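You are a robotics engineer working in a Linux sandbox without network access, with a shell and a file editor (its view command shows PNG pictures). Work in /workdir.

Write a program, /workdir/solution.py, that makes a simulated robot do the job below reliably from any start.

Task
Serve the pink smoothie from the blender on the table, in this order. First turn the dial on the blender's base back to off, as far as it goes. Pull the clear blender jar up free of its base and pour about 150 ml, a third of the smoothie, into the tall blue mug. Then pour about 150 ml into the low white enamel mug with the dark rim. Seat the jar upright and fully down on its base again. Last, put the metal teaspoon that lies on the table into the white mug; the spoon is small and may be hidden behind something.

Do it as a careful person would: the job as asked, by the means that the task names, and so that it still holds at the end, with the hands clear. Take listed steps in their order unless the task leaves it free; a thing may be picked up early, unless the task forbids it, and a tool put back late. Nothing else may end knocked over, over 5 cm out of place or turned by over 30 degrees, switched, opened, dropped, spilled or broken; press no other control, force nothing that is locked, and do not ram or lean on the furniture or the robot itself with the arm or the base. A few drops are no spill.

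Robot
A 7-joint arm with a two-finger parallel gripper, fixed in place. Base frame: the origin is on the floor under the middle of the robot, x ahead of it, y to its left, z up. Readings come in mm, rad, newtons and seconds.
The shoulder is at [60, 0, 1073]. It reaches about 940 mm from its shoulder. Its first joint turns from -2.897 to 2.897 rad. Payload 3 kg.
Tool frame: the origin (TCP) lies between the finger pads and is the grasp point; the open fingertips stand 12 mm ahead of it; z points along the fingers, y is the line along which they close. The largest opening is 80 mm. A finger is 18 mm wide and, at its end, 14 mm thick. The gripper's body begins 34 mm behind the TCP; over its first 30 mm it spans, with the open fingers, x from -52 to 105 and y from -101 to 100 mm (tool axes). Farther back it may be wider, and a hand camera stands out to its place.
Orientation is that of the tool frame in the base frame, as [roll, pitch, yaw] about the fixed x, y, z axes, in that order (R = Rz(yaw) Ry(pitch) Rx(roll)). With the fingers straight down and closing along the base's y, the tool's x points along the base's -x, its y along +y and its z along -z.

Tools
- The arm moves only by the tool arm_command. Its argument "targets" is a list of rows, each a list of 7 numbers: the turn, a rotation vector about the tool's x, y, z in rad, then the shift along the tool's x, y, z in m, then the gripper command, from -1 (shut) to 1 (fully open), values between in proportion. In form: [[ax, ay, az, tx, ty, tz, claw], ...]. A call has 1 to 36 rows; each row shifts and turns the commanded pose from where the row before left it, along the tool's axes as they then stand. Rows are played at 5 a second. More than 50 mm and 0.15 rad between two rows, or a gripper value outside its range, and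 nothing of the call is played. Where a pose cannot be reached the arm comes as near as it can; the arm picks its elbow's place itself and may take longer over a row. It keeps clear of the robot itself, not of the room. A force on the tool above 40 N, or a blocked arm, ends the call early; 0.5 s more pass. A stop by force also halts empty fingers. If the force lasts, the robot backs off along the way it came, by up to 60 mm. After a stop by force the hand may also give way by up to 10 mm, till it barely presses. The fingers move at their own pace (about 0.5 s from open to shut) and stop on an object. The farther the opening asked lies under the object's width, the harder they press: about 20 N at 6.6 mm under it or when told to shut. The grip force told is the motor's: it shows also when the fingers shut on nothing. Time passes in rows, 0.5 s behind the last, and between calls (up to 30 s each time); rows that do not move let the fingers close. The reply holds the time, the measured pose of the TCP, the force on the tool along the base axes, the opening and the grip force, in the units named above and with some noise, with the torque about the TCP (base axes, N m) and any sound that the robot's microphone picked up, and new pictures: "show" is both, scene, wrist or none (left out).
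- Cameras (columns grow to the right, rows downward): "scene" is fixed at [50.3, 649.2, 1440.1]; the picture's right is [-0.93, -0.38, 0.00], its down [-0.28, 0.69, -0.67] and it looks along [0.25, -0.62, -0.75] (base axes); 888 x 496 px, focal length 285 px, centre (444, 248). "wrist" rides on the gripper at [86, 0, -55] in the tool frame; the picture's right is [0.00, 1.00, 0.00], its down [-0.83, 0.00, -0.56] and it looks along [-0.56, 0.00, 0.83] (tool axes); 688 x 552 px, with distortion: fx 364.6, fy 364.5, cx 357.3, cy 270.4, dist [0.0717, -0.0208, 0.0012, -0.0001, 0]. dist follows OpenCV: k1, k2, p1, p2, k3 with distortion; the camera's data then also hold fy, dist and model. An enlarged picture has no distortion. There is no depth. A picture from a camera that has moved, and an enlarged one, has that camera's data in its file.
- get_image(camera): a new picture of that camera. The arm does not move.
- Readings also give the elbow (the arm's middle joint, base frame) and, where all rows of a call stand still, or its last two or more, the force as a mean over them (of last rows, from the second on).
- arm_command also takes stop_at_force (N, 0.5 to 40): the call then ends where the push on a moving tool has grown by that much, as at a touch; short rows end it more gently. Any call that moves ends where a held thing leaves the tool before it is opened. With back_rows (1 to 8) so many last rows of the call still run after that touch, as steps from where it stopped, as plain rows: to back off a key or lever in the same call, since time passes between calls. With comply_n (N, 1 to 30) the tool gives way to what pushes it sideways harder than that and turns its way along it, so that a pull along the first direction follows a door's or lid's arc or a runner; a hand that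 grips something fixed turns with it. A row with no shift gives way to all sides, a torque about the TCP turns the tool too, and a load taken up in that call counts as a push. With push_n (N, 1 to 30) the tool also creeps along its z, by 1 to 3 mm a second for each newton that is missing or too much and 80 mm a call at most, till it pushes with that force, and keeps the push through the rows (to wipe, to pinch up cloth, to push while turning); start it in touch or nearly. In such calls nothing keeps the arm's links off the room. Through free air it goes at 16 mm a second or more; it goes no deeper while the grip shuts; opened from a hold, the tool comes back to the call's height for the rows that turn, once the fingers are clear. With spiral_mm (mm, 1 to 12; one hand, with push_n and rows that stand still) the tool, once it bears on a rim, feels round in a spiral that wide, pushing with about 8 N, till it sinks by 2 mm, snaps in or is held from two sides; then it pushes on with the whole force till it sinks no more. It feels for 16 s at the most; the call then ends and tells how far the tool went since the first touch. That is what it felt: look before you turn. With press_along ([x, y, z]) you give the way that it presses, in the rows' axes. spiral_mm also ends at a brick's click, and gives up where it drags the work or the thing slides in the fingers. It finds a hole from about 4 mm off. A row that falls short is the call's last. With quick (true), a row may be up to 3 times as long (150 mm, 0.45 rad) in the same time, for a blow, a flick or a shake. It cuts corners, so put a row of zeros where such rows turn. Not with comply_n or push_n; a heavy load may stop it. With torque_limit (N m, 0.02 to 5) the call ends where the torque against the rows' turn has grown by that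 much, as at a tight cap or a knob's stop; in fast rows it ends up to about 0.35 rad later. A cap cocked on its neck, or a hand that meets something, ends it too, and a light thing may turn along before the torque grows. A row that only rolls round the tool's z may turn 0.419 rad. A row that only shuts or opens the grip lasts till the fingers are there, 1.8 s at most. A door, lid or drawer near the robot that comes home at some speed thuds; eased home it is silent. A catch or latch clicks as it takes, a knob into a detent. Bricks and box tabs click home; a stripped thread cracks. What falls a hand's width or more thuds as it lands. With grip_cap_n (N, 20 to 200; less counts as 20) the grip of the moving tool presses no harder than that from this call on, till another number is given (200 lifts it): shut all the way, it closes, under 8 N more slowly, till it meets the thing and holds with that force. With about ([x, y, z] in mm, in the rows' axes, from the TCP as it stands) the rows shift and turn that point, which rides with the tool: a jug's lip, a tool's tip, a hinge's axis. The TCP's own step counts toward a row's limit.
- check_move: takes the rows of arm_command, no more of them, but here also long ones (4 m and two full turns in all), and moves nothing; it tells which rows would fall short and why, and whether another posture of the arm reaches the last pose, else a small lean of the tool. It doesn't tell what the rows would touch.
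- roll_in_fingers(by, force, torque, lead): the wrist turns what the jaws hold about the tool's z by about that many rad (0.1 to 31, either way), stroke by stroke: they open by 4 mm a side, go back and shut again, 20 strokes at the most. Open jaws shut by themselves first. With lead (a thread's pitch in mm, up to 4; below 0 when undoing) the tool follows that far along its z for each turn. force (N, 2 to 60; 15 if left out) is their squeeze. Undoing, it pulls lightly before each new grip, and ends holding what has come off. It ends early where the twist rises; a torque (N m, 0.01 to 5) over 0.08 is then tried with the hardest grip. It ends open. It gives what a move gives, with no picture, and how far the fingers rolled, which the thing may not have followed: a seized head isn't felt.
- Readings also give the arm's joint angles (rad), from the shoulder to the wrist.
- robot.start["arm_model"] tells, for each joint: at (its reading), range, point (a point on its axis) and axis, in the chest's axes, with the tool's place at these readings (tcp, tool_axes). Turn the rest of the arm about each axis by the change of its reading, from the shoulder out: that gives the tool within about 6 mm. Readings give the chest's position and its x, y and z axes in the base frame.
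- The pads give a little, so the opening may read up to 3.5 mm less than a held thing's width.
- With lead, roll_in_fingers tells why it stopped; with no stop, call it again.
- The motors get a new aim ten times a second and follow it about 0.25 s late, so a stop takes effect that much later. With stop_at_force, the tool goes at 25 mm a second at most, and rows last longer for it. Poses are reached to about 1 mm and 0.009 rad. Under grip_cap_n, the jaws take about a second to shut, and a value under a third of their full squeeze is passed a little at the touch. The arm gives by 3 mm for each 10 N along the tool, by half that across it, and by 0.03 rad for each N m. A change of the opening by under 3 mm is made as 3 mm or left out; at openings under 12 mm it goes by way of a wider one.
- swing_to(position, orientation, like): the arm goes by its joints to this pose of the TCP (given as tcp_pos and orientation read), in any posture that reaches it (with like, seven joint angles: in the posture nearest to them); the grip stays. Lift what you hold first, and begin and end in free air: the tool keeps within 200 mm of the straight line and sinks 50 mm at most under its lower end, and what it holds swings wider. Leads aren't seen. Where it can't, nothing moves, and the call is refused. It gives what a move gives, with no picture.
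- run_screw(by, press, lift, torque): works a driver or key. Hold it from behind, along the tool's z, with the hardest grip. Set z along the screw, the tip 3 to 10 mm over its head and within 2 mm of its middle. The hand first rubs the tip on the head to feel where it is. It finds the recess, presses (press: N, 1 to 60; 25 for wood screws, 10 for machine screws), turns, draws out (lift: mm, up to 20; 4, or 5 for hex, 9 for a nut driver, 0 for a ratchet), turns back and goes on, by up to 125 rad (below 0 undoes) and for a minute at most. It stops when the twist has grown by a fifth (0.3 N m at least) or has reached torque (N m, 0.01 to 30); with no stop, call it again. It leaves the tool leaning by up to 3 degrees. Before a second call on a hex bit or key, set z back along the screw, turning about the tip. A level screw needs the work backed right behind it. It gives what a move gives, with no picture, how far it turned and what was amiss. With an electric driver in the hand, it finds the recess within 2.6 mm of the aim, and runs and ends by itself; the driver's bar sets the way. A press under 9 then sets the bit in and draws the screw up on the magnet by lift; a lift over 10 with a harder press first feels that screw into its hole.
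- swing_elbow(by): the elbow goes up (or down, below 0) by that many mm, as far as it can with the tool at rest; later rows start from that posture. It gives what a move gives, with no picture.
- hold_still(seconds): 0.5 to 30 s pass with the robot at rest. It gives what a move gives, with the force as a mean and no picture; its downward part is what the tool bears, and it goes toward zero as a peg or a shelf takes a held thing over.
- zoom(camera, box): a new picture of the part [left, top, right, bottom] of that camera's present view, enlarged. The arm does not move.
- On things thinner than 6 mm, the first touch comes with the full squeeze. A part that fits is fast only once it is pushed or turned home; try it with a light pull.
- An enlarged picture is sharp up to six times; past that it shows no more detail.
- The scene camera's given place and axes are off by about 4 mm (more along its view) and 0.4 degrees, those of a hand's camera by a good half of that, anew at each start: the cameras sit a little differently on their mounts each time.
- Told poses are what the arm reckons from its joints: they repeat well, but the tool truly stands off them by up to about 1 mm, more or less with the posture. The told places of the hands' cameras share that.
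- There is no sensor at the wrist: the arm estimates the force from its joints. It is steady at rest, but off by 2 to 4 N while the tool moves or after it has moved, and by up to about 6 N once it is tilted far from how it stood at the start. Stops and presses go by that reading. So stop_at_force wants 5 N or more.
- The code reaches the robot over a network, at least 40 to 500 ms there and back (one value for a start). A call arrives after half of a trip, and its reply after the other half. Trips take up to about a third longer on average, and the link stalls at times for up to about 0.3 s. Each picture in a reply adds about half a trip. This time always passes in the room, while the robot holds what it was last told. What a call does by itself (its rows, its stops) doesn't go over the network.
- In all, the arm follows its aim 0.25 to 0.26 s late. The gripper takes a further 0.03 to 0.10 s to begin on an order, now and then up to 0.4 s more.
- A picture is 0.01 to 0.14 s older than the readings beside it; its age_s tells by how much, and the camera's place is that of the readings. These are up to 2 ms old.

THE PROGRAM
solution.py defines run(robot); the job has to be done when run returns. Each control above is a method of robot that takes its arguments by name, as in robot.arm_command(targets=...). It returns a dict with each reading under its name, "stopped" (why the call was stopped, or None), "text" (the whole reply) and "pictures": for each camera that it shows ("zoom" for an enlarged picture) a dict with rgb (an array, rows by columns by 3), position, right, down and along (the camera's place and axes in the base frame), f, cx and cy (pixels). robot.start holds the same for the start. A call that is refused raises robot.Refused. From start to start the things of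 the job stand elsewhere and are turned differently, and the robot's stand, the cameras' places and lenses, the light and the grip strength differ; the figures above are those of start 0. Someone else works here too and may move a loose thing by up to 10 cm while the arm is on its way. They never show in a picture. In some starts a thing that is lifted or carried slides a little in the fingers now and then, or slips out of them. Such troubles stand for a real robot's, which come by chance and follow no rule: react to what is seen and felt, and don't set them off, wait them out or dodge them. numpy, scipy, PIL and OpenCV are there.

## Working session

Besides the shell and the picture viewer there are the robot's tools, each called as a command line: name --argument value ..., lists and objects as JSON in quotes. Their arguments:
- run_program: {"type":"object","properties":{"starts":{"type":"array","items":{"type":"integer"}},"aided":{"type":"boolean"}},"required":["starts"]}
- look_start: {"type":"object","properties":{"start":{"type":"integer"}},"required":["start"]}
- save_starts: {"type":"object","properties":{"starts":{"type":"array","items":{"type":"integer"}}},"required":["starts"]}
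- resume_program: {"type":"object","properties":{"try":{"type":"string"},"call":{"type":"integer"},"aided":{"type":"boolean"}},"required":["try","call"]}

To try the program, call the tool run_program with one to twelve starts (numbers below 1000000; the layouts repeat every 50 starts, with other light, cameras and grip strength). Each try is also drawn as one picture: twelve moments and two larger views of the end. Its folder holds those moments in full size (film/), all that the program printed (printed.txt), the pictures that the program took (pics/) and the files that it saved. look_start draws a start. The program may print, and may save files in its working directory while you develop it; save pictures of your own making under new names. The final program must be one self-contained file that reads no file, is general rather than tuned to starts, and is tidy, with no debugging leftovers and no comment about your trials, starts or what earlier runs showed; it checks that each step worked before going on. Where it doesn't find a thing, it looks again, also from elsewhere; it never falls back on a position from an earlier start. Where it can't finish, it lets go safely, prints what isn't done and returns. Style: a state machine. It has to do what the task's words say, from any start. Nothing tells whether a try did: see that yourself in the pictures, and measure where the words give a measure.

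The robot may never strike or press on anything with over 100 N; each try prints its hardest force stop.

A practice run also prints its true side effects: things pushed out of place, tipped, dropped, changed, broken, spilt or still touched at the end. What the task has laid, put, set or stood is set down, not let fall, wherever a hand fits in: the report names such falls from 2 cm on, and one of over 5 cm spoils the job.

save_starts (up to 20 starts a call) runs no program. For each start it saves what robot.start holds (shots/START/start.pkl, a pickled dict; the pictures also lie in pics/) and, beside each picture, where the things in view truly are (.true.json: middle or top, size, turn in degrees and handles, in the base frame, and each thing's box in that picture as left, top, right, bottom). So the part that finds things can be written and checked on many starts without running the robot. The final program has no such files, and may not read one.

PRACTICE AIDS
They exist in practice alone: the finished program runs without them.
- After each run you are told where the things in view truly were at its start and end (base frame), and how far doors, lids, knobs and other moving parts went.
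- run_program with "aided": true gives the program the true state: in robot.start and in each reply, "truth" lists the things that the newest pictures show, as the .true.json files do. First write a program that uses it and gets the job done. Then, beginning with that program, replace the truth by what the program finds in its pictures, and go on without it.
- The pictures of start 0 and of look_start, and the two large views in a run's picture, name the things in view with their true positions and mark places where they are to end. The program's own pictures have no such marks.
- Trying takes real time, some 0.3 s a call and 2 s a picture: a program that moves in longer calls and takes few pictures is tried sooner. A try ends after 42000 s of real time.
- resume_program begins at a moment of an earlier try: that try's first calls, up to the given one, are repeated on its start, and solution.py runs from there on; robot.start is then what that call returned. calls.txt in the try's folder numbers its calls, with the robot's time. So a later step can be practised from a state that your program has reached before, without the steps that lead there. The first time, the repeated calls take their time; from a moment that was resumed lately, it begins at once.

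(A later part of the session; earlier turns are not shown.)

```bash
cd /workdir; ls; wc -l src/*.py; ls dev; ls runs 2>/dev/null | tail -40
```

```text
dev
keep
pics
runs
shots
solution.py
src
start0
t0.txt
tmp
   90 src/p00_base.py
   83 src/p10_picture.py
   84 src/p20_kin.py
  258 src/p30_arm.py
  150 src/p35_jar.py
  271 src/p40_find.py
  175 src/p50_paths.py
  227 src/p60_look.py
  240 src/p70_jar.py
  135 src/p75_spoon.py
  253 src/p80_job.py
 1966 total
data.py
e1.py
e10.py
e11.py
e12.py
e13.py
e2.py
e3.py
e4.py
e5.py
e6.py
e7.py
e8.py
e9.py
ed.py
fake.py
fall.py
jar0.py
jar1.py
jl.sh
kin.py
lg.sh
lib0.py
m1.py
m2.py
m3.py
mk.sh
nojar.py
nopour.py
p1.py
p2.py
p3.py
p4.py
p5.py
p6.py
p7.py
p8.py
peek.py
plan0.py
py.sh
rec.py
s1.py
s2.py
s3.py
sheet.py
show.py
skin.py
slip.py
spy.py
steplift.py
timed.py
v1.py
v10.py
v11.py
v12.py
v13.py
v14.py
v15.py
v16.py
v17.py
v18.py
v19.py
v2.py
v20.py
v21.py
v3.py
v4.py
v5.py
v6.py
v7.py
v8.py
v9.py
vis.py
024_start1010
024_start1061
024_start501
024_start552
024_start603
024_start654
024_start705
024_start756
024_start807
024_start858
025_start562
025_start615
025_start661
025_start756
025_start807
025_start858
025_start913
025_start964
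026_start200
026_start562
027_start1511
027_start1561
027_start1611
027_start1661
027_start1711
027_start1761
027_start1811
027_start1861
028_start2006
028_start2008
028_start2010
028_start2014
028_start2017
028_start2018
028_start2021
028_start2024
028_start2026
028_start2029
028_start2030
028_start2031
```

```bash
cd /workdir; cat src/p00_base.py src/p10_picture.py src/p20_kin.py
```

```text
"""Serve the smoothie: dial off, pour into both mugs, seat the jar, put the spoon into the white mug.

Lengths are in mm and angles in degrees (joints in rad). Places are in the robot's base frame.
A pose is a pair (position, rotation matrix).
"""
import warnings
from collections import Counter
from contextlib import contextmanager, suppress
from dataclasses import dataclass, replace
from enum import Enum, auto
from itertools import chain, product

import cv2
import numpy as np
from scipy.optimize import brentq, minimize
from scipy.spatial.transform import Rotation as Rot

X, Y, UP = np.eye(3)
TABLE = 760.0


class Trouble(Exception):
    """A step did not work out."""


# ---------------------------------------------------------------- geometry

def unit(v):
    v = np.asarray(v, float)
    return v / np.linalg.norm(v, axis=-1, keepdims=True)


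def heading(angle):
    angle = np.radians(angle)
    return np.stack([np.cos(angle), np.sin(angle), 0 * angle], -1)


def bearing(v):
    return np.degrees(np.arctan2(v[..., 1], v[..., 0]))


def wrap(angle):
    return (angle + 180) % 360 - 180


def apart(a, b):
    """The distance between two places, seen from above."""
    return np.linalg.norm(np.asarray(a)[..., :2] - np.asarray(b)[..., :2], axis=-1)


def turn(axis, angle):
    return Rot.from_rotvec(np.multiply.outer(np.radians(angle), unit(axis))).as_matrix()


def frame(z, x):
    z = unit(z)
    x = unit(x - z * (x @ z))
    return np.column_stack([x, np.cross(z, x), z])


def circle(count):
    return heading(np.arange(count) * 360 / count)


def offset(a, b):
    """The turn (a rotation vector, in rad) and the shift from pose a to pose b, along the axes of a."""
    return Rot.from_matrix(a[1].T @ b[1]).as_rotvec(), (b[0] - a[0]) @ a[1]


def between(a, b, step, swing):
    """Evenly spaced poses that lead from pose a to pose b."""
    spin, shift = offset(a, b)
    count = int(max(np.linalg.norm(shift) / step, np.degrees(np.linalg.norm(spin)) / swing)) + 1
    return [(a[0] + (b[0] - a[0]) * s, a[1] @ Rot.from_rotvec(spin * s).as_matrix())
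            for s in np.arange(1, count + 1) / count]


def ramp(value, low, high):
    return np.clip((value - low) / (high - low), 0, 1)


def refine(score, start, steps, rounds=300):
    """The nearest peak of a score, and its height."""
    start = np.asarray(start, float)
    simplex = start + np.vstack([np.zeros(len(start)), np.diag(steps)])
    best = minimize(lambda v: -score(v), start, method='Nelder-Mead',
                    options={'initial_simplex': simplex, 'xatol': 0.03, 'fatol': 1e-4, 'maxfev': rounds})
    return best.x, -best.fun


# ---------------------------------------------------------------- pictures

CAMERA_AT = np.array([85.6, 0.0, -54.6])
CAMERA_AXES = turn(Y, -34.23) @ turn(UP, 90)
FINGER_SLOPE = 0.2  # the fingers may hide whatever lies farther below the hand camera's axis


class Picture:
    """A picture with its camera, read at places in the room."""

    def __init__(self, data, on_hand=True, mount_error=(0, 0, 0)):
        self.rgb = np.asarray(data['rgb'], np.float32)
        self.axes = np.column_stack([data['right'], data['down'], data['along']])
        facing = self.axes @ CAMERA_AXES.T
        self.tool = data['position'] - facing @ CAMERA_AT, facing
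        self.eye = data['position'] + facing @ mount_error
        self.focal = np.array([data['f'], data.get('fy') or data['f']], float)
        self.centre = np.array([data['cx'], data['cy']], float)
        self.lens = data.get('dist')
        self.size = np.array(self.rgb.shape[1::-1])
        self.on_hand = on_hand

    def pixels(self, points):
        ray = (points - self.eye) @ self.axes
        slope = ray[..., :2] / np.maximum(ray[..., 2:], 1e-3)
        if self.lens is not None:
            k1, k2, p1, p2 = self.lens[:4]
            x, y = slope[..., 0], slope[..., 1]
            r2 = np.minimum(x * x + y * y, 2.2)
            gain = 1 + k1 * r2 + k2 * r2 * r2
            slope = np.stack([x * gain + 2 * p1 * x * y + p2 * (r2 + 2 * x * x),
                              y * gain + p1 * (r2 + 2 * y * y) + 2 * p2 * x * y], -1)
        return self.centre + self.focal * slope

    def shows(self, points, past_fingers=True):
        pixels = self.pixels(points)
        inside = ((pixels > 2) & (pixels < self.size - 2)).all(-1)
        if self.on_hand and past_fingers:
            inside &= pixels[..., 1] < self.centre[1] + self.focal[1] * FINGER_SLOPE
        return inside

    def scale(self, point):
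        """Pixels per mm at a place."""
        return self.focal[0] / max((point - self.eye) @ self.axes[:, 2], 1.0)

    def blurred(self, sigma):
        return cv2.GaussianBlur(self.rgb, (0, 0), max(sigma, 0.5))

    def sample(self, points, image=None):
        return read(self.rgb if image is None else image, self.pixels(points))


def read(image, pixels):
    """An image's values at any array of pixel places."""
    flat = np.clip(pixels.reshape(-1, 2) - 0.5, -1e4, 1e4).astype(np.float32)
    padded = np.pad(flat, ((0, 1024 - len(flat) % 1024), (0, 0))).reshape(-1, 1024, 2)
    values = cv2.remap(image, padded, None, cv2.INTER_LINEAR, borderMode=cv2.BORDER_REPLICATE)
    return values.reshape(-1, *image.shape[2:])[:len(flat)].reshape(*pixels.shape[:-1], *image.shape[2:])


def grid(centre, reach, step):
    """A level square of places round a centre; its rows run along y and its columns along x."""
    span = np.arange(-int(reach / step), int(reach / step) + 1) * step
    x, y = np.meshgrid(span, span)
    return centre + np.stack([x, y, 0 * x], -1)


def mount_error(picture, opening):
    """How far the hand camera sits off its told place, from the seams between the white fingers and their dark pads."""
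    at, facing = picture.tool
    seam = np.vstack([np.linspace((9, 9.1, 9), (9, 9.1, -5), 14), np.linspace((8, 7.6, -6), (-7, 7.6, -6), 7)])
    seam = seam + Y * opening / 2
    light = picture.blurred(1).mean(-1)

    def score(error, gap=0.3):
        white, dark = (np.vstack([seam + Y * s, (seam + Y * s) * [1, -1, 1]]) for s in (gap, -gap))
        white, dark = (picture.sample(at + (side - error[..., None, :]) @ facing.T, light) for side in (white, dark))
        return (np.tanh((white - dark) / 80) * ramp(white, 60, 200)).mean(-1)

    errors = np.array(list(product(np.arange(-10, 10.1, 0.8), repeat=3)))
    return refine(score, errors[score(errors, 0.6).argmax()], [0.4] * 3)[0]


# ---------------------------------------------------------------- the arm and the room it moves in

HAND_SKIN = np.array(
    [(0, y, -57, 23) for y in range(-84, 85, 21)] + [(0, y, -84, 28) for y in range(-78, 79, 26)]
    + [(0, 0, -140, 52), (0, -70, -122, 32), (0, 70, -122, 32), (-40, 0, -65, 25), (95, 0, -67, 22),
       (60, 0, -85, 12), (0, -15, -22, 15), (0, 15, -22, 15)], float)
WRIST_SKIN = np.array([(0, 0, -190, 54), (0, 0, -250, 54)], float)


class Kinematics:
    """The arm's joints and a skin of spheres, for many postures at once."""

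    def __init__(self, start):
        model = start['arm_model']
        chest, axes = np.array(start['chest position']), np.array(start['chest axes'])
        self.home = np.array(model['at'])
        self.low, self.high = np.array(model['range']).T
        self.points = chest + np.array(model['point']) @ axes
        self.axes = np.array([unit(a) for a in np.array(model['axis']) @ axes])
        self.tcp = np.array(start['tcp_pos'])
        self.tool = Rot.from_euler('xyz', start['orientation']).as_matrix()
        self.cross = np.cross(np.eye(3)[None], self.axes[:, None, :])
        self.shoulder = self.points[1]
        elbow, wrist = self.points[3], self.points[5]
        upper, hinge, fore, side = self.axes[2:6]
        skin = [(2, self.shoulder + upper * s, 62) for s in (130, 200, 270)]
        skin += [(3, elbow + hinge * s, 60) for s in (-55, 0, 55)]
        skin += [(4, wrist - fore * back + side * out, r) for back, out, r in (
            (300, 0, 62), (230, 0, 60), (180, 45, 52), (130, 80, 42), (80, 90, 44), (0, 78, 56), (0, 35, 56))]
        skin += [(5, wrist - side * 5, 54)]
        for link, balls in ((5, WRIST_SKIN), (6, HAND_SKIN)):
            skin += [(link, self.tcp + self.tool @ ball[:3], ball[3]) for ball in balls]
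        self.link = np.array([s[0] for s in skin])
        self.hand = self.link == 6
        self.skin = np.array([s[1] for s in skin])
        self.radii = np.array([s[2] for s in skin], float)

    def links(self, q):
        turn, shift = np.tile(np.eye(3), (len(q), 1, 1)), np.zeros((len(q), 3))
        turns, shifts = [], []
        for k, point, angle in zip(self.cross, self.points, (q - self.home).T):
            angle = angle[:, None, None]
            after = turn @ (np.eye(3) + np.sin(angle) * k + (1 - np.cos(angle)) * (k @ k))
            turn, shift = after, shift + (turn - after) @ point
            turns.append(turn)
            shifts.append(shift)
        return np.stack(turns, 1), np.stack(shifts, 1)

    def tool_pose(self, q):
        turns, shifts = self.links(q)
        return turns[:, 6] @ self.tcp + shifts[:, 6], turns[:, 6] @ self.tool

    def spheres(self, q):
        turns, shifts = self.links(q)
        return np.einsum('nsij,sj->nsi', turns[:, self.link], self.skin) + shifts[:, self.link]

    def solve(self, q, p, R, steps=40):
        """Postures near q that put the tool at (p, R), and which of them got there."""
        for _ in range(steps):
            turns, shifts = self.links(q)
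            tcp = turns[:, 6] @ self.tcp + shifts[:, 6]
            twist = Rot.from_matrix(R @ (turns[:, 6] @ self.tool).transpose(0, 2, 1)).as_rotvec()
            error = np.hstack([(p - tcp) / 300, twist])
            miss = np.linalg.norm(error, axis=1)
            if miss.max() < 1e-3:
                break
            axes = np.einsum('nkij,kj->nki', turns, self.axes)
            points = np.einsum('nkij,kj->nki', turns, self.points) + shifts
            jac = np.concatenate([np.cross(axes, tcp[:, None] - points) / 300, axes], 2)
            for _ in range(2):
                gram = jac.transpose(0, 2, 1) @ jac + 2e-3 * np.eye(6)
                step = (jac @ np.linalg.solve(gram, error[..., None]))[..., 0]
                stuck = ((q <= self.low) & (step < 0)) | ((q >= self.high) & (step > 0))
                jac = jac * ~stuck[..., None]
            step *= np.minimum(1, 0.4 / np.maximum(np.abs(step).max(1, keepdims=True), 1e-9))
            q = np.clip(q + step, self.low, self.high)
        return q, miss < 4e-3

    def slack(self, q):
        """How far the postures are from the joints' stops and from a stretched elbow, in rad."""
        return np.minimum(np.minimum(q - self.low, self.high - q).min(-1), q[..., 3] - 0.55)

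    def seeds(self, count, rng):
        return rng.uniform(self.low, self.high, (count, 7)) * [0.6, 0.8, 0.7, 1, 0.9, 1, 1]
```

```bash
cd /workdir; cat src/p30_arm.py src/p35_jar.py
```

```text
class Room:
    """What the arm keeps clear of: known things as upright cylinders, unknown ones as a bank round the job."""

    MAST = np.array([(-165, 165, 45, 0, 1500), (-125, 157, 85, 1480, 1650), (60, 0, 85, 0, 1120)], float)
    WAYS = circle(48)[:, :2]

    def __init__(self):
        self.things = {}
        self.ground = {'robot': (0, 0, 330)}

    def put(self, name, *cylinders):
        """Each cylinder is (place, radius, height over the table of its foot, and of its top)."""
        self.things[name] = [(*at[:2], radius, TABLE + foot, TABLE + top) for at, radius, foot, top in cylinders]

    def clear_ground(self, name, at, radius):
        self.ground[name] = (*at[:2], radius)

    @contextmanager
    def without(self, name):
        parts = self.things.pop(name, [])
        try:
            yield
        finally:
            self.things[name] = parts

    def beyond(self, points):
        """How far places lie outside the ground that the things of the job and the robot span."""
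        discs = np.array(list(self.ground.values()), float)
        edge = (discs[:, :2] @ self.WAYS.T + discs[:, 2:]).max(0)
        return (points[..., :2] @ self.WAYS.T - edge).max(-1)

    def to_things(self, points, ignore=()):
        cylinders = [c for name, parts in self.things.items() if name not in ignore for c in parts]
        return to_cylinders(points, cylinders) if cylinders else np.full(points.shape[:-1], np.inf)

    def gaps(self, points, ignore=()):
        height, out = points[..., 2] - TABLE, self.beyond(points)
        bank = np.maximum(np.maximum(-out, (height - 110 - out) / 1.4), height - (300 if self.things else 365))
        flat = 0 if 'flat things' in ignore else 28
        return np.minimum(np.minimum(height - flat, bank), self.to_things(points, ignore))

    def in_sight(self, eye, targets, ignore=(), margin=0):
        return np.all([self.to_things(targets + share * (eye - targets), ignore) > margin
                       for share in np.linspace(0.01, 0.8, 30)], 0)


def to_cylinders(points, cylinders):
    cylinders = np.asarray(cylinders)
    side = apart(points[..., None, :], cylinders) - cylinders[:, 2]
    over = np.maximum(points[..., None, 2] - cylinders[:, 4], cylinders[:, 3] - points[..., None, 2])
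    return (np.hypot(np.maximum(side, 0), np.maximum(over, 0)) + np.minimum(np.maximum(side, over), 0)).min(-1)


NO_LOAD = np.zeros((0, 4))


class Arm:
    """Moves, grips and looks."""

    def __init__(self, robot, room):
        self.robot, self.room = robot, room
        self.state = robot.start
        self.kin = Kinematics(robot.start)
        self.rng = np.random.default_rng(1)
        self.opening = float(np.clip(self.width, 0, 80))
        self.first_view = Picture(robot.start['pictures']['wrist'])
        self.mount_errors = [mount_error(self.first_view, self.width)]
        self.load = NO_LOAD  # spheres round what the hand holds, in the tool's frame

    @property
    def pose(self):
        return np.array(self.state['tcp_pos'], float), Rot.from_euler('xyz', self.state['orientation']).as_matrix()

    @property
    def joints(self):
        return np.array(self.state['joint angles'], float)

    @property
    def width(self):
        return self.state['grip_width']

    def call(self, tool, **arguments):
        reply = getattr(self.robot, tool)(**arguments)
        if 'tcp_pos' in reply:
            self.state = reply
        return reply

    def play(self, rows, **options):
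        """Plays rows of (turn, shift in mm); tells why they were stopped, if they were."""
        rows = [[*map(float, spin), *map(float, shift / 1000), self.opening / 40 - 1] for spin, shift in rows]
        return self.call('arm_command', targets=rows, **options)['stopped']

    def follow(self, poses, speed=150.0, spin=35.0, rest=0, **options):
        """Takes the tool through poses at no more than speed (mm/s) and spin (degrees/s); tells what stopped it."""
        steps = [self.pose]
        for goal in poses:
            steps += between(steps[-1], goal, speed / 5, spin / 5)
        steps += steps[-1:] * rest
        for first in range(0, len(steps) - 1, 36):
            leg = steps[first:first + 37]
            stopped = self.play([offset(a, b) for a, b in zip(leg, leg[1:])], **options)
            if stopped:
                return stopped
            if (np.linalg.norm(offset(self.pose, leg[-1]), axis=1) > (0.12, 15)).any():
                return 'the arm fell short'
        return None

    def move(self, poses, **options):
        """Follows poses that should be free."""
        stopped = self.follow(poses, **options)
        if stopped:
            raise Trouble(stopped)

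    def touch(self, pose, force=7):
        """Creeps to a pose, or till the tool meets something; tells how far short of it the tool stays."""
        self.follow([pose], speed=8, stop_at_force=force)
        return np.linalg.norm(self.pose[0] - pose[0])

    @contextmanager
    def way_back(self, *poses):
        """Backs out through these poses if there is trouble."""
        try:
            yield
        except Trouble:
            self.follow(poses, speed=60, spin=20)
            raise

    def grip(self, opening, rows=2, **options):
        self.opening = float(opening)
        self.play([np.zeros((2, 3))] * rows, **options)
        return self.width

    @contextmanager
    def loaded(self, load):
        """Plans as if the hand held another load."""
        real, self.load = self.load, load
        try:
            yield
        finally:
            self.load = real

    def clearance(self, postures, ignore=()):
        """The least gap between the arm and the room; only the hand and its load may come near what is ignored."""
        balls, radii, hand = self.kin.spheres(postures), self.kin.radii, self.kin.hand
        at, facing = self.kin.tool_pose(postures)
        load = at[:, None] + self.load[:, :3] @ facing.transpose(0, 2, 1)
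        return np.hstack([self.room.gaps(balls[:, ~hand]) - radii[~hand],
                          self.room.gaps(balls[:, hand], ignore) - radii[hand],
                          self.room.gaps(load, (*ignore, 'flat things')) - self.load[:, 3],
                          to_cylinders(balls[:, 6:], Room.MAST) - radii[6:] - 10,
                          to_cylinders(balls[:, :6], Room.MAST[:2]) - radii[:6] - 10]).min(1)

    def rehearse(self, postures, paths, which, ignore=()):
        """Follows paths in thought, one from each posture; tells the room left on each, and its postures."""
        at, facing = (np.array([[pose[part] for pose in path] for path in paths])[which] for part in (0, 1))
        margin, postures, traces = np.full(len(which), np.inf), postures.copy(), []
        for step in range(at.shape[1]):
            live = np.flatnonzero(margin > -20)
            if len(live):
                postures[live], reached = self.kin.solve(postures[live], at[live, step], facing[live, step], 10)
                room = np.minimum(self.clearance(postures[live], ignore), self.kin.slack(postures[live]) * 130)
                margin[live] = np.minimum(margin[live], np.where(reached, room, -100))
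            traces.append(postures.copy())
        return margin, np.stack(traces, 1)

    def options(self, paths, ignore=(), tries=8):
        """Ways to follow some paths: the number of the path, the room left on it and the postures along it."""
        which = np.repeat(np.arange(len(paths)), tries)
        seeds = self.kin.seeds(len(which), self.rng)
        seeds[::tries] = self.joints
        first, _ = self.kin.solve(seeds, *(np.array([path[0][part] for path in paths])[which] for part in (0, 1)))
        return which, *self.rehearse(first, paths, which, ignore)

    def way_is_free(self, a, b, need):
        line = np.linspace(a, b, int(np.abs(a - b).max() / 0.05) + 2)
        return self.clearance(line).min() >= need and self.kin.tool_pose(line)[1][:, 2, 2].max() < 0.45

    def ways(self, goal):
        """Free ways through the joints' space to a posture, the shorter ones first."""
        here = self.joints
        need = min(35, self.clearance(np.array([here, goal])).min() - 3)
        if self.way_is_free(here, goal, need):
            yield [goal]
        scatter = self.rng.normal(size=(600, 7)) * np.linspace(0.1, 1.0, 600)[:, None]
        vias = np.clip((here + goal) / 2 + scatter, self.kin.low + 0.2, self.kin.high - 0.2)
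        for via in vias[(self.clearance(vias) > 50) & (self.kin.slack(vias) > 0.1)][:120]:
            if self.way_is_free(here, via, need) and self.way_is_free(via, goal, need):
                yield [via, goal]

    def swing(self, posture):
        at, facing = self.kin.tool_pose(posture[None])
        with warnings.catch_warnings():
            warnings.simplefilter('ignore')
            angles = Rot.from_matrix(facing[0]).as_euler('xyz')
        try:
            reply = self.call('swing_to', position=at[0].tolist(), orientation=angles.tolist(), like=posture.tolist())
        except self.robot.Refused:
            return False
        if reply['stopped']:
            raise Trouble('the arm met something on its way')
        return True

    def travel(self, goal):
        """Goes to a posture by the joints; tells whether there was a way."""
        for attempt in range(4):
            way = next(self.ways(goal), None)
            if way is None:
                return False
            stops = []
            for a, b in zip([self.joints] + way, way):
                stops += list(np.linspace(a, b, int(np.abs(a - b).max() * (attempt + 1) / 1.5) + 2)[1:])
            if all(self.swing(stop) for stop in stops):
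                return True
        return False

    def take(self, which, margin, traces, costs=0.0, need=8):
        """Goes to the start of the handiest of some options, and tells the number of its path; None if none has room."""
        cost = costs + 0.7 * np.linalg.norm(traces[:, 0] - self.joints, axis=1) + 60 / np.clip(margin, 1, 60)
        for k in [k for k in np.argsort(cost) if margin[k] > need][:6]:
            if self.travel(traces[k, 0]):
                return which[k]
        return None

    def go_to_start(self, paths, costs=0.0, ignore=(), need=8, tries=8):
        """Goes to the first pose of the handiest of some paths, and tells its number; None if none has room."""
        which, margin, traces = self.options(paths, ignore, tries)
        return self.take(which, margin, traces, np.broadcast_to(costs, len(paths))[which], need)

    def aim(self, target, eyes, costs=0.0):
        """Points the hand camera at a target from one of some places; tells whether it could."""
        rolls = circle(8)
        paths = []
        for eye, top in product(eyes, rolls):
            facing = frame(target - eye, top + UP * 0.01) @ turn(Y, 21)
            paths.append([(eye - facing @ CAMERA_AT, facing)])
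        costs = np.repeat(np.broadcast_to(costs, len(eyes)), len(rolls))
        return bool(paths) and self.go_to_start(paths, costs, need=25) is not None

    def picture(self, camera='wrist'):
        data = self.call('get_image', camera=camera)['pictures'][camera]
        if camera != 'wrist':
            return Picture(data, on_hand=False)
        if len(self.mount_errors) < 5 and self.width > 75:
            self.mount_errors.append(mount_error(Picture(data), self.width))
        return Picture(data, mount_error=np.median(self.mount_errors, 0))

    def close_up(self, target, reach):
        """An enlarged picture from the hand of what lies within reach of a target."""
        at, facing = self.pose
        view, target = self.first_view, self.first_view.tool[0] + self.first_view.tool[1] @ ((target - at) @ facing)
        half = np.minimum(max(reach * view.scale(target), 46) * view.size / view.size[1], view.size / 2)
        middle = np.clip(view.pixels(target), half, view.size - half)
        reply = self.call('zoom', camera='wrist', box=[int(v) for v in (*(middle - half), *(middle + half))])
        return Picture(reply['pictures']['zoom'], mount_error=np.median(self.mount_errors, 0))


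# ---------------------------------------------------------------- the jar
# Its frame: the origin under the middle of its foot, z up along its axis, x away from its handle.

SEAT = 135.0  # of the jar's foot over the table
JAR_HEIGHT = 223.0
BAR, BAR_RADIUS = -103.7, 7.5  # the handle's upright bar
LIP = np.array([73.0, 0.0, JAR_HEIGHT])


def wall(height):
    return np.interp(height, (0, 55, 105, 165, 195, 223), (49.5, 60, 63, 66, 67, 74))


def bore(height):
    return wall(height) - 3


def jar_axes(way, tilt):
    return turn(UP, way) @ turn(Y, tilt)


def jar_marks():
    """Points on the strokes of the jar's scale."""
    strokes = [((-72, z), (-63, z)) for z in (68, 105.5, 143, 180.5)]
    strokes += [((-52.3, 174.5), (-52.3, 186.5)), ((-53.3, 186), (-58.3, 178)), ((-58, 177.5), (-50, 177.5))]
    way, z = np.vstack([np.linspace(a, b, 6) for a, b in strokes]).T
    return heading(way) * (wall(z)[:, None] + 0.6) + UP * z[:, None]


def jar_outline(eye):
    """Points on the jar's outline as seen from places in its frame, and the outline's direction at each."""
    count = len(eye)
    ring = circle(48)
    rim = np.broadcast_to([ring * 72.7 + UP * JAR_HEIGHT, np.cross(UP, ring)], (count, 2, 48, 3))
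    parts = [(rim[:, 0], rim[:, 1])]
    z = np.linspace(70, 195, 14)
    slope = (wall(z + 8) - wall(z - 8)) / 16
    graze = np.degrees(np.arccos(np.clip((wall(z) + slope * (eye[:, 2:] - z)) / apart(eye, UP)[:, None], -1, 1)))
    across = unit(np.cross(UP, eye - X * BAR))[:, None]
    for side in (1, -1):
        out = heading(bearing(eye)[:, None] + side * graze)
        parts.append((out * wall(z)[:, None] + UP * z[:, None], out * slope[:, None] + UP))
        bar = X * BAR + UP * np.linspace(90, 178, 12)[:, None] + across * side * BAR_RADIUS
        parts.append((bar, np.broadcast_to(UP, bar.shape)))
    bend = np.array([-96.3, 0, 191.9])
    above = unit(np.cross(eye - bend, across[:, 0]))[:, None]
    cos, sin, _ = heading(np.linspace(25, 155, 10)).T[..., None]
    parts.append((bend + (across * cos + above * sin) * BAR_RADIUS, above * cos - across * sin))
    return (np.concatenate(part, 1) for part in zip(*parts))


class JarSight:
    """Tells how well poses of the clear jar agree with the edges and dark strokes in a picture."""

    def __init__(self, picture, near):
        self.picture = picture
        self.grain = grain = max(0.7, 0.35 * picture.scale(near))
        colour = np.log(picture.blurred(grain) + 25)
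        dx, dy = (cv2.Sobel(colour, -1, *order) * grain / 8 for order in ((1, 0), (0, 1)))
        xx, yy, xy = (cv2.GaussianBlur(m.sum(-1), (0, 0), grain) for m in (dx * dx, dy * dy, dx * dy))
        norm = (xx + yy + cv2.GaussianBlur(xx + yy, (0, 0), 3 * grain)) / 2 + 1e-4
        light = colour.mean(-1)
        disc = cv2.getStructuringElement(cv2.MORPH_ELLIPSE, (int(4 * grain) * 2 + 1,) * 2)
        dark = ramp(cv2.morphologyEx(light, cv2.MORPH_BLACKHAT, disc), 0.03, 0.3)
        self.field = np.dstack([(yy - xx) / norm, -2 * xy / norm, dark - cv2.blur(dark, (25, 25))]).astype(np.float32)

    def agreement(self, feet, axes, blur):
        picture = self.picture
        field = cv2.GaussianBlur(self.field, (0, 0), blur * self.grain) if blur else self.field
        points, along = (p @ axes.transpose(0, 2, 1) for p in
                         jar_outline(np.einsum('ni,nij->nj', picture.eye - feet, axes)))
        points, marks = feet[:, None] + points, feet[:, None] + jar_marks() @ axes.transpose(0, 2, 1)
        pixels = picture.pixels(points)
        dx, dy = np.moveaxis(unit(picture.pixels(points + along) - pixels + 1e-9), -1, 0)
        values = read(field, pixels)
        edges = (values[..., 0] * (dx * dx - dy * dy) + values[..., 1] * 2 * dx * dy) * picture.shows(points)
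        strokes = picture.sample(marks, field)[..., 2] * picture.shows(marks)
        return (edges.sum(1) + 1.5 * strokes.sum(1)) / 100


def fit_jar(sights, poses_of, guess, spread, rng):
    """The values near a guess whose pose agrees best with the sights, and how well it does."""
    def rate(values, blur=0):
        poses = poses_of(values)
        agreement = np.mean([sight.agreement(*poses, blur) for sight in sights], 0)
        return agreement - 0.004 * (((values - guess) / spread) ** 2).sum(1)

    guess, spread = np.array(guess, float), np.array(spread, float)
    values = guess + rng.normal(size=(4000, len(guess))) * spread * rng.uniform(0.1, 1.3, (4000, 1))
    for blur, scatter in ((4, 0.2), (2.5, 0.12), (1.5, 0.07), (0, 0.03), (0, 0.01)):
        best = values[np.argsort(-rate(values, blur))[:40]]
        mixes = best[rng.integers(40, size=(3, 800))]
        values = np.vstack([best, mixes[0] + 0.3 * (mixes[1] - mixes[2]) * (rng.random((800, 1)) < 0.6)
                            + rng.normal(size=mixes[0].shape) * spread * scatter])
    scores = rate(values)
    return values[scores.argmax()], scores.max()


def propped_lean(height, depth):
    """The lean at which the handle's lower corner rests on the hand's body, for a pinch at this height and depth."""
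    return 53.5 - 1.25 * (height - 125.3) + 0.011 * (height - 125.3) ** 2 + 0.85 * (depth + 0.7)


def jar_in_hand(values):
    """The jar's poses in the tool's frame.

    The values: the pinch's height on the jar, the bar's way out of the pads' middle, the tool's lean past the propped
    one, the jar's twist about the bar, its pry between the pads and its shift across them.
    """
    height, depth, lean, twist, pry, shift = np.moveaxis(np.asarray(values, float), -1, 0)
    lean = lean + propped_lean(height, depth)
    bar_axes = turn(UP, pry) @ turn(Y, -lean) @ frame(X, UP)
    axes = bar_axes @ turn(UP, twist)
    pinch = UP * 3 + bar_axes[..., 0] * depth[..., None] + Y * shift[..., None]
    return pinch - axes[..., 0] * BAR - axes[..., 2] * height[..., None], axes


def rocked(seat, way, tilt):
    """The jar's pose when it is tipped forward on the edge of its foot, which keeps inside the collar."""
    axes = jar_axes(way, tilt)
    inward = np.maximum(0.25 * tilt, 25 * np.tan(np.radians(tilt + 11)) - 8.5)
    return seat + heading(way) * (48 - np.asarray(inward)[..., None]) - axes[..., 0] * 48, axes


def jar_on_base(seat, values):
    """The jar's poses on the base, for its way, its tilt forward and sideways, and its foot's shift in x and y."""
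    way, tilt, sideways, x, y = np.moveaxis(np.asarray(values, float), -1, 0)
    axes = jar_axes(way, tilt) @ turn(X, sideways)
    return seat + np.stack([x, y, wall(0) * np.hypot(axes[..., 2, 0], axes[..., 2, 1])], -1), axes


def sight_on_base(pictures, seat, guess, spread, rng):
    def poses(values):  # the last value lets the jar seem too high or too low, as the camera may sit askew
        return jar_on_base(seat + UP * values[:, -1:], values[:, :-1])

    sights = [JarSight(picture, seat + UP * 140) for picture in pictures]
    values, quality = fit_jar(sights, poses, (*guess, -0.6), (*spread, 1.0), rng)
    return values[:-1], quality


def sight_in_hand(picture, guess, spread, rng):
    at, facing = picture.tool

    def poses(values):
        feet, axes = jar_in_hand(values)
        return at + feet @ facing.T, facing @ axes

    return fit_jar([JarSight(picture, at + facing @ [80, 0, 100])], poses, guess, spread, rng)
```

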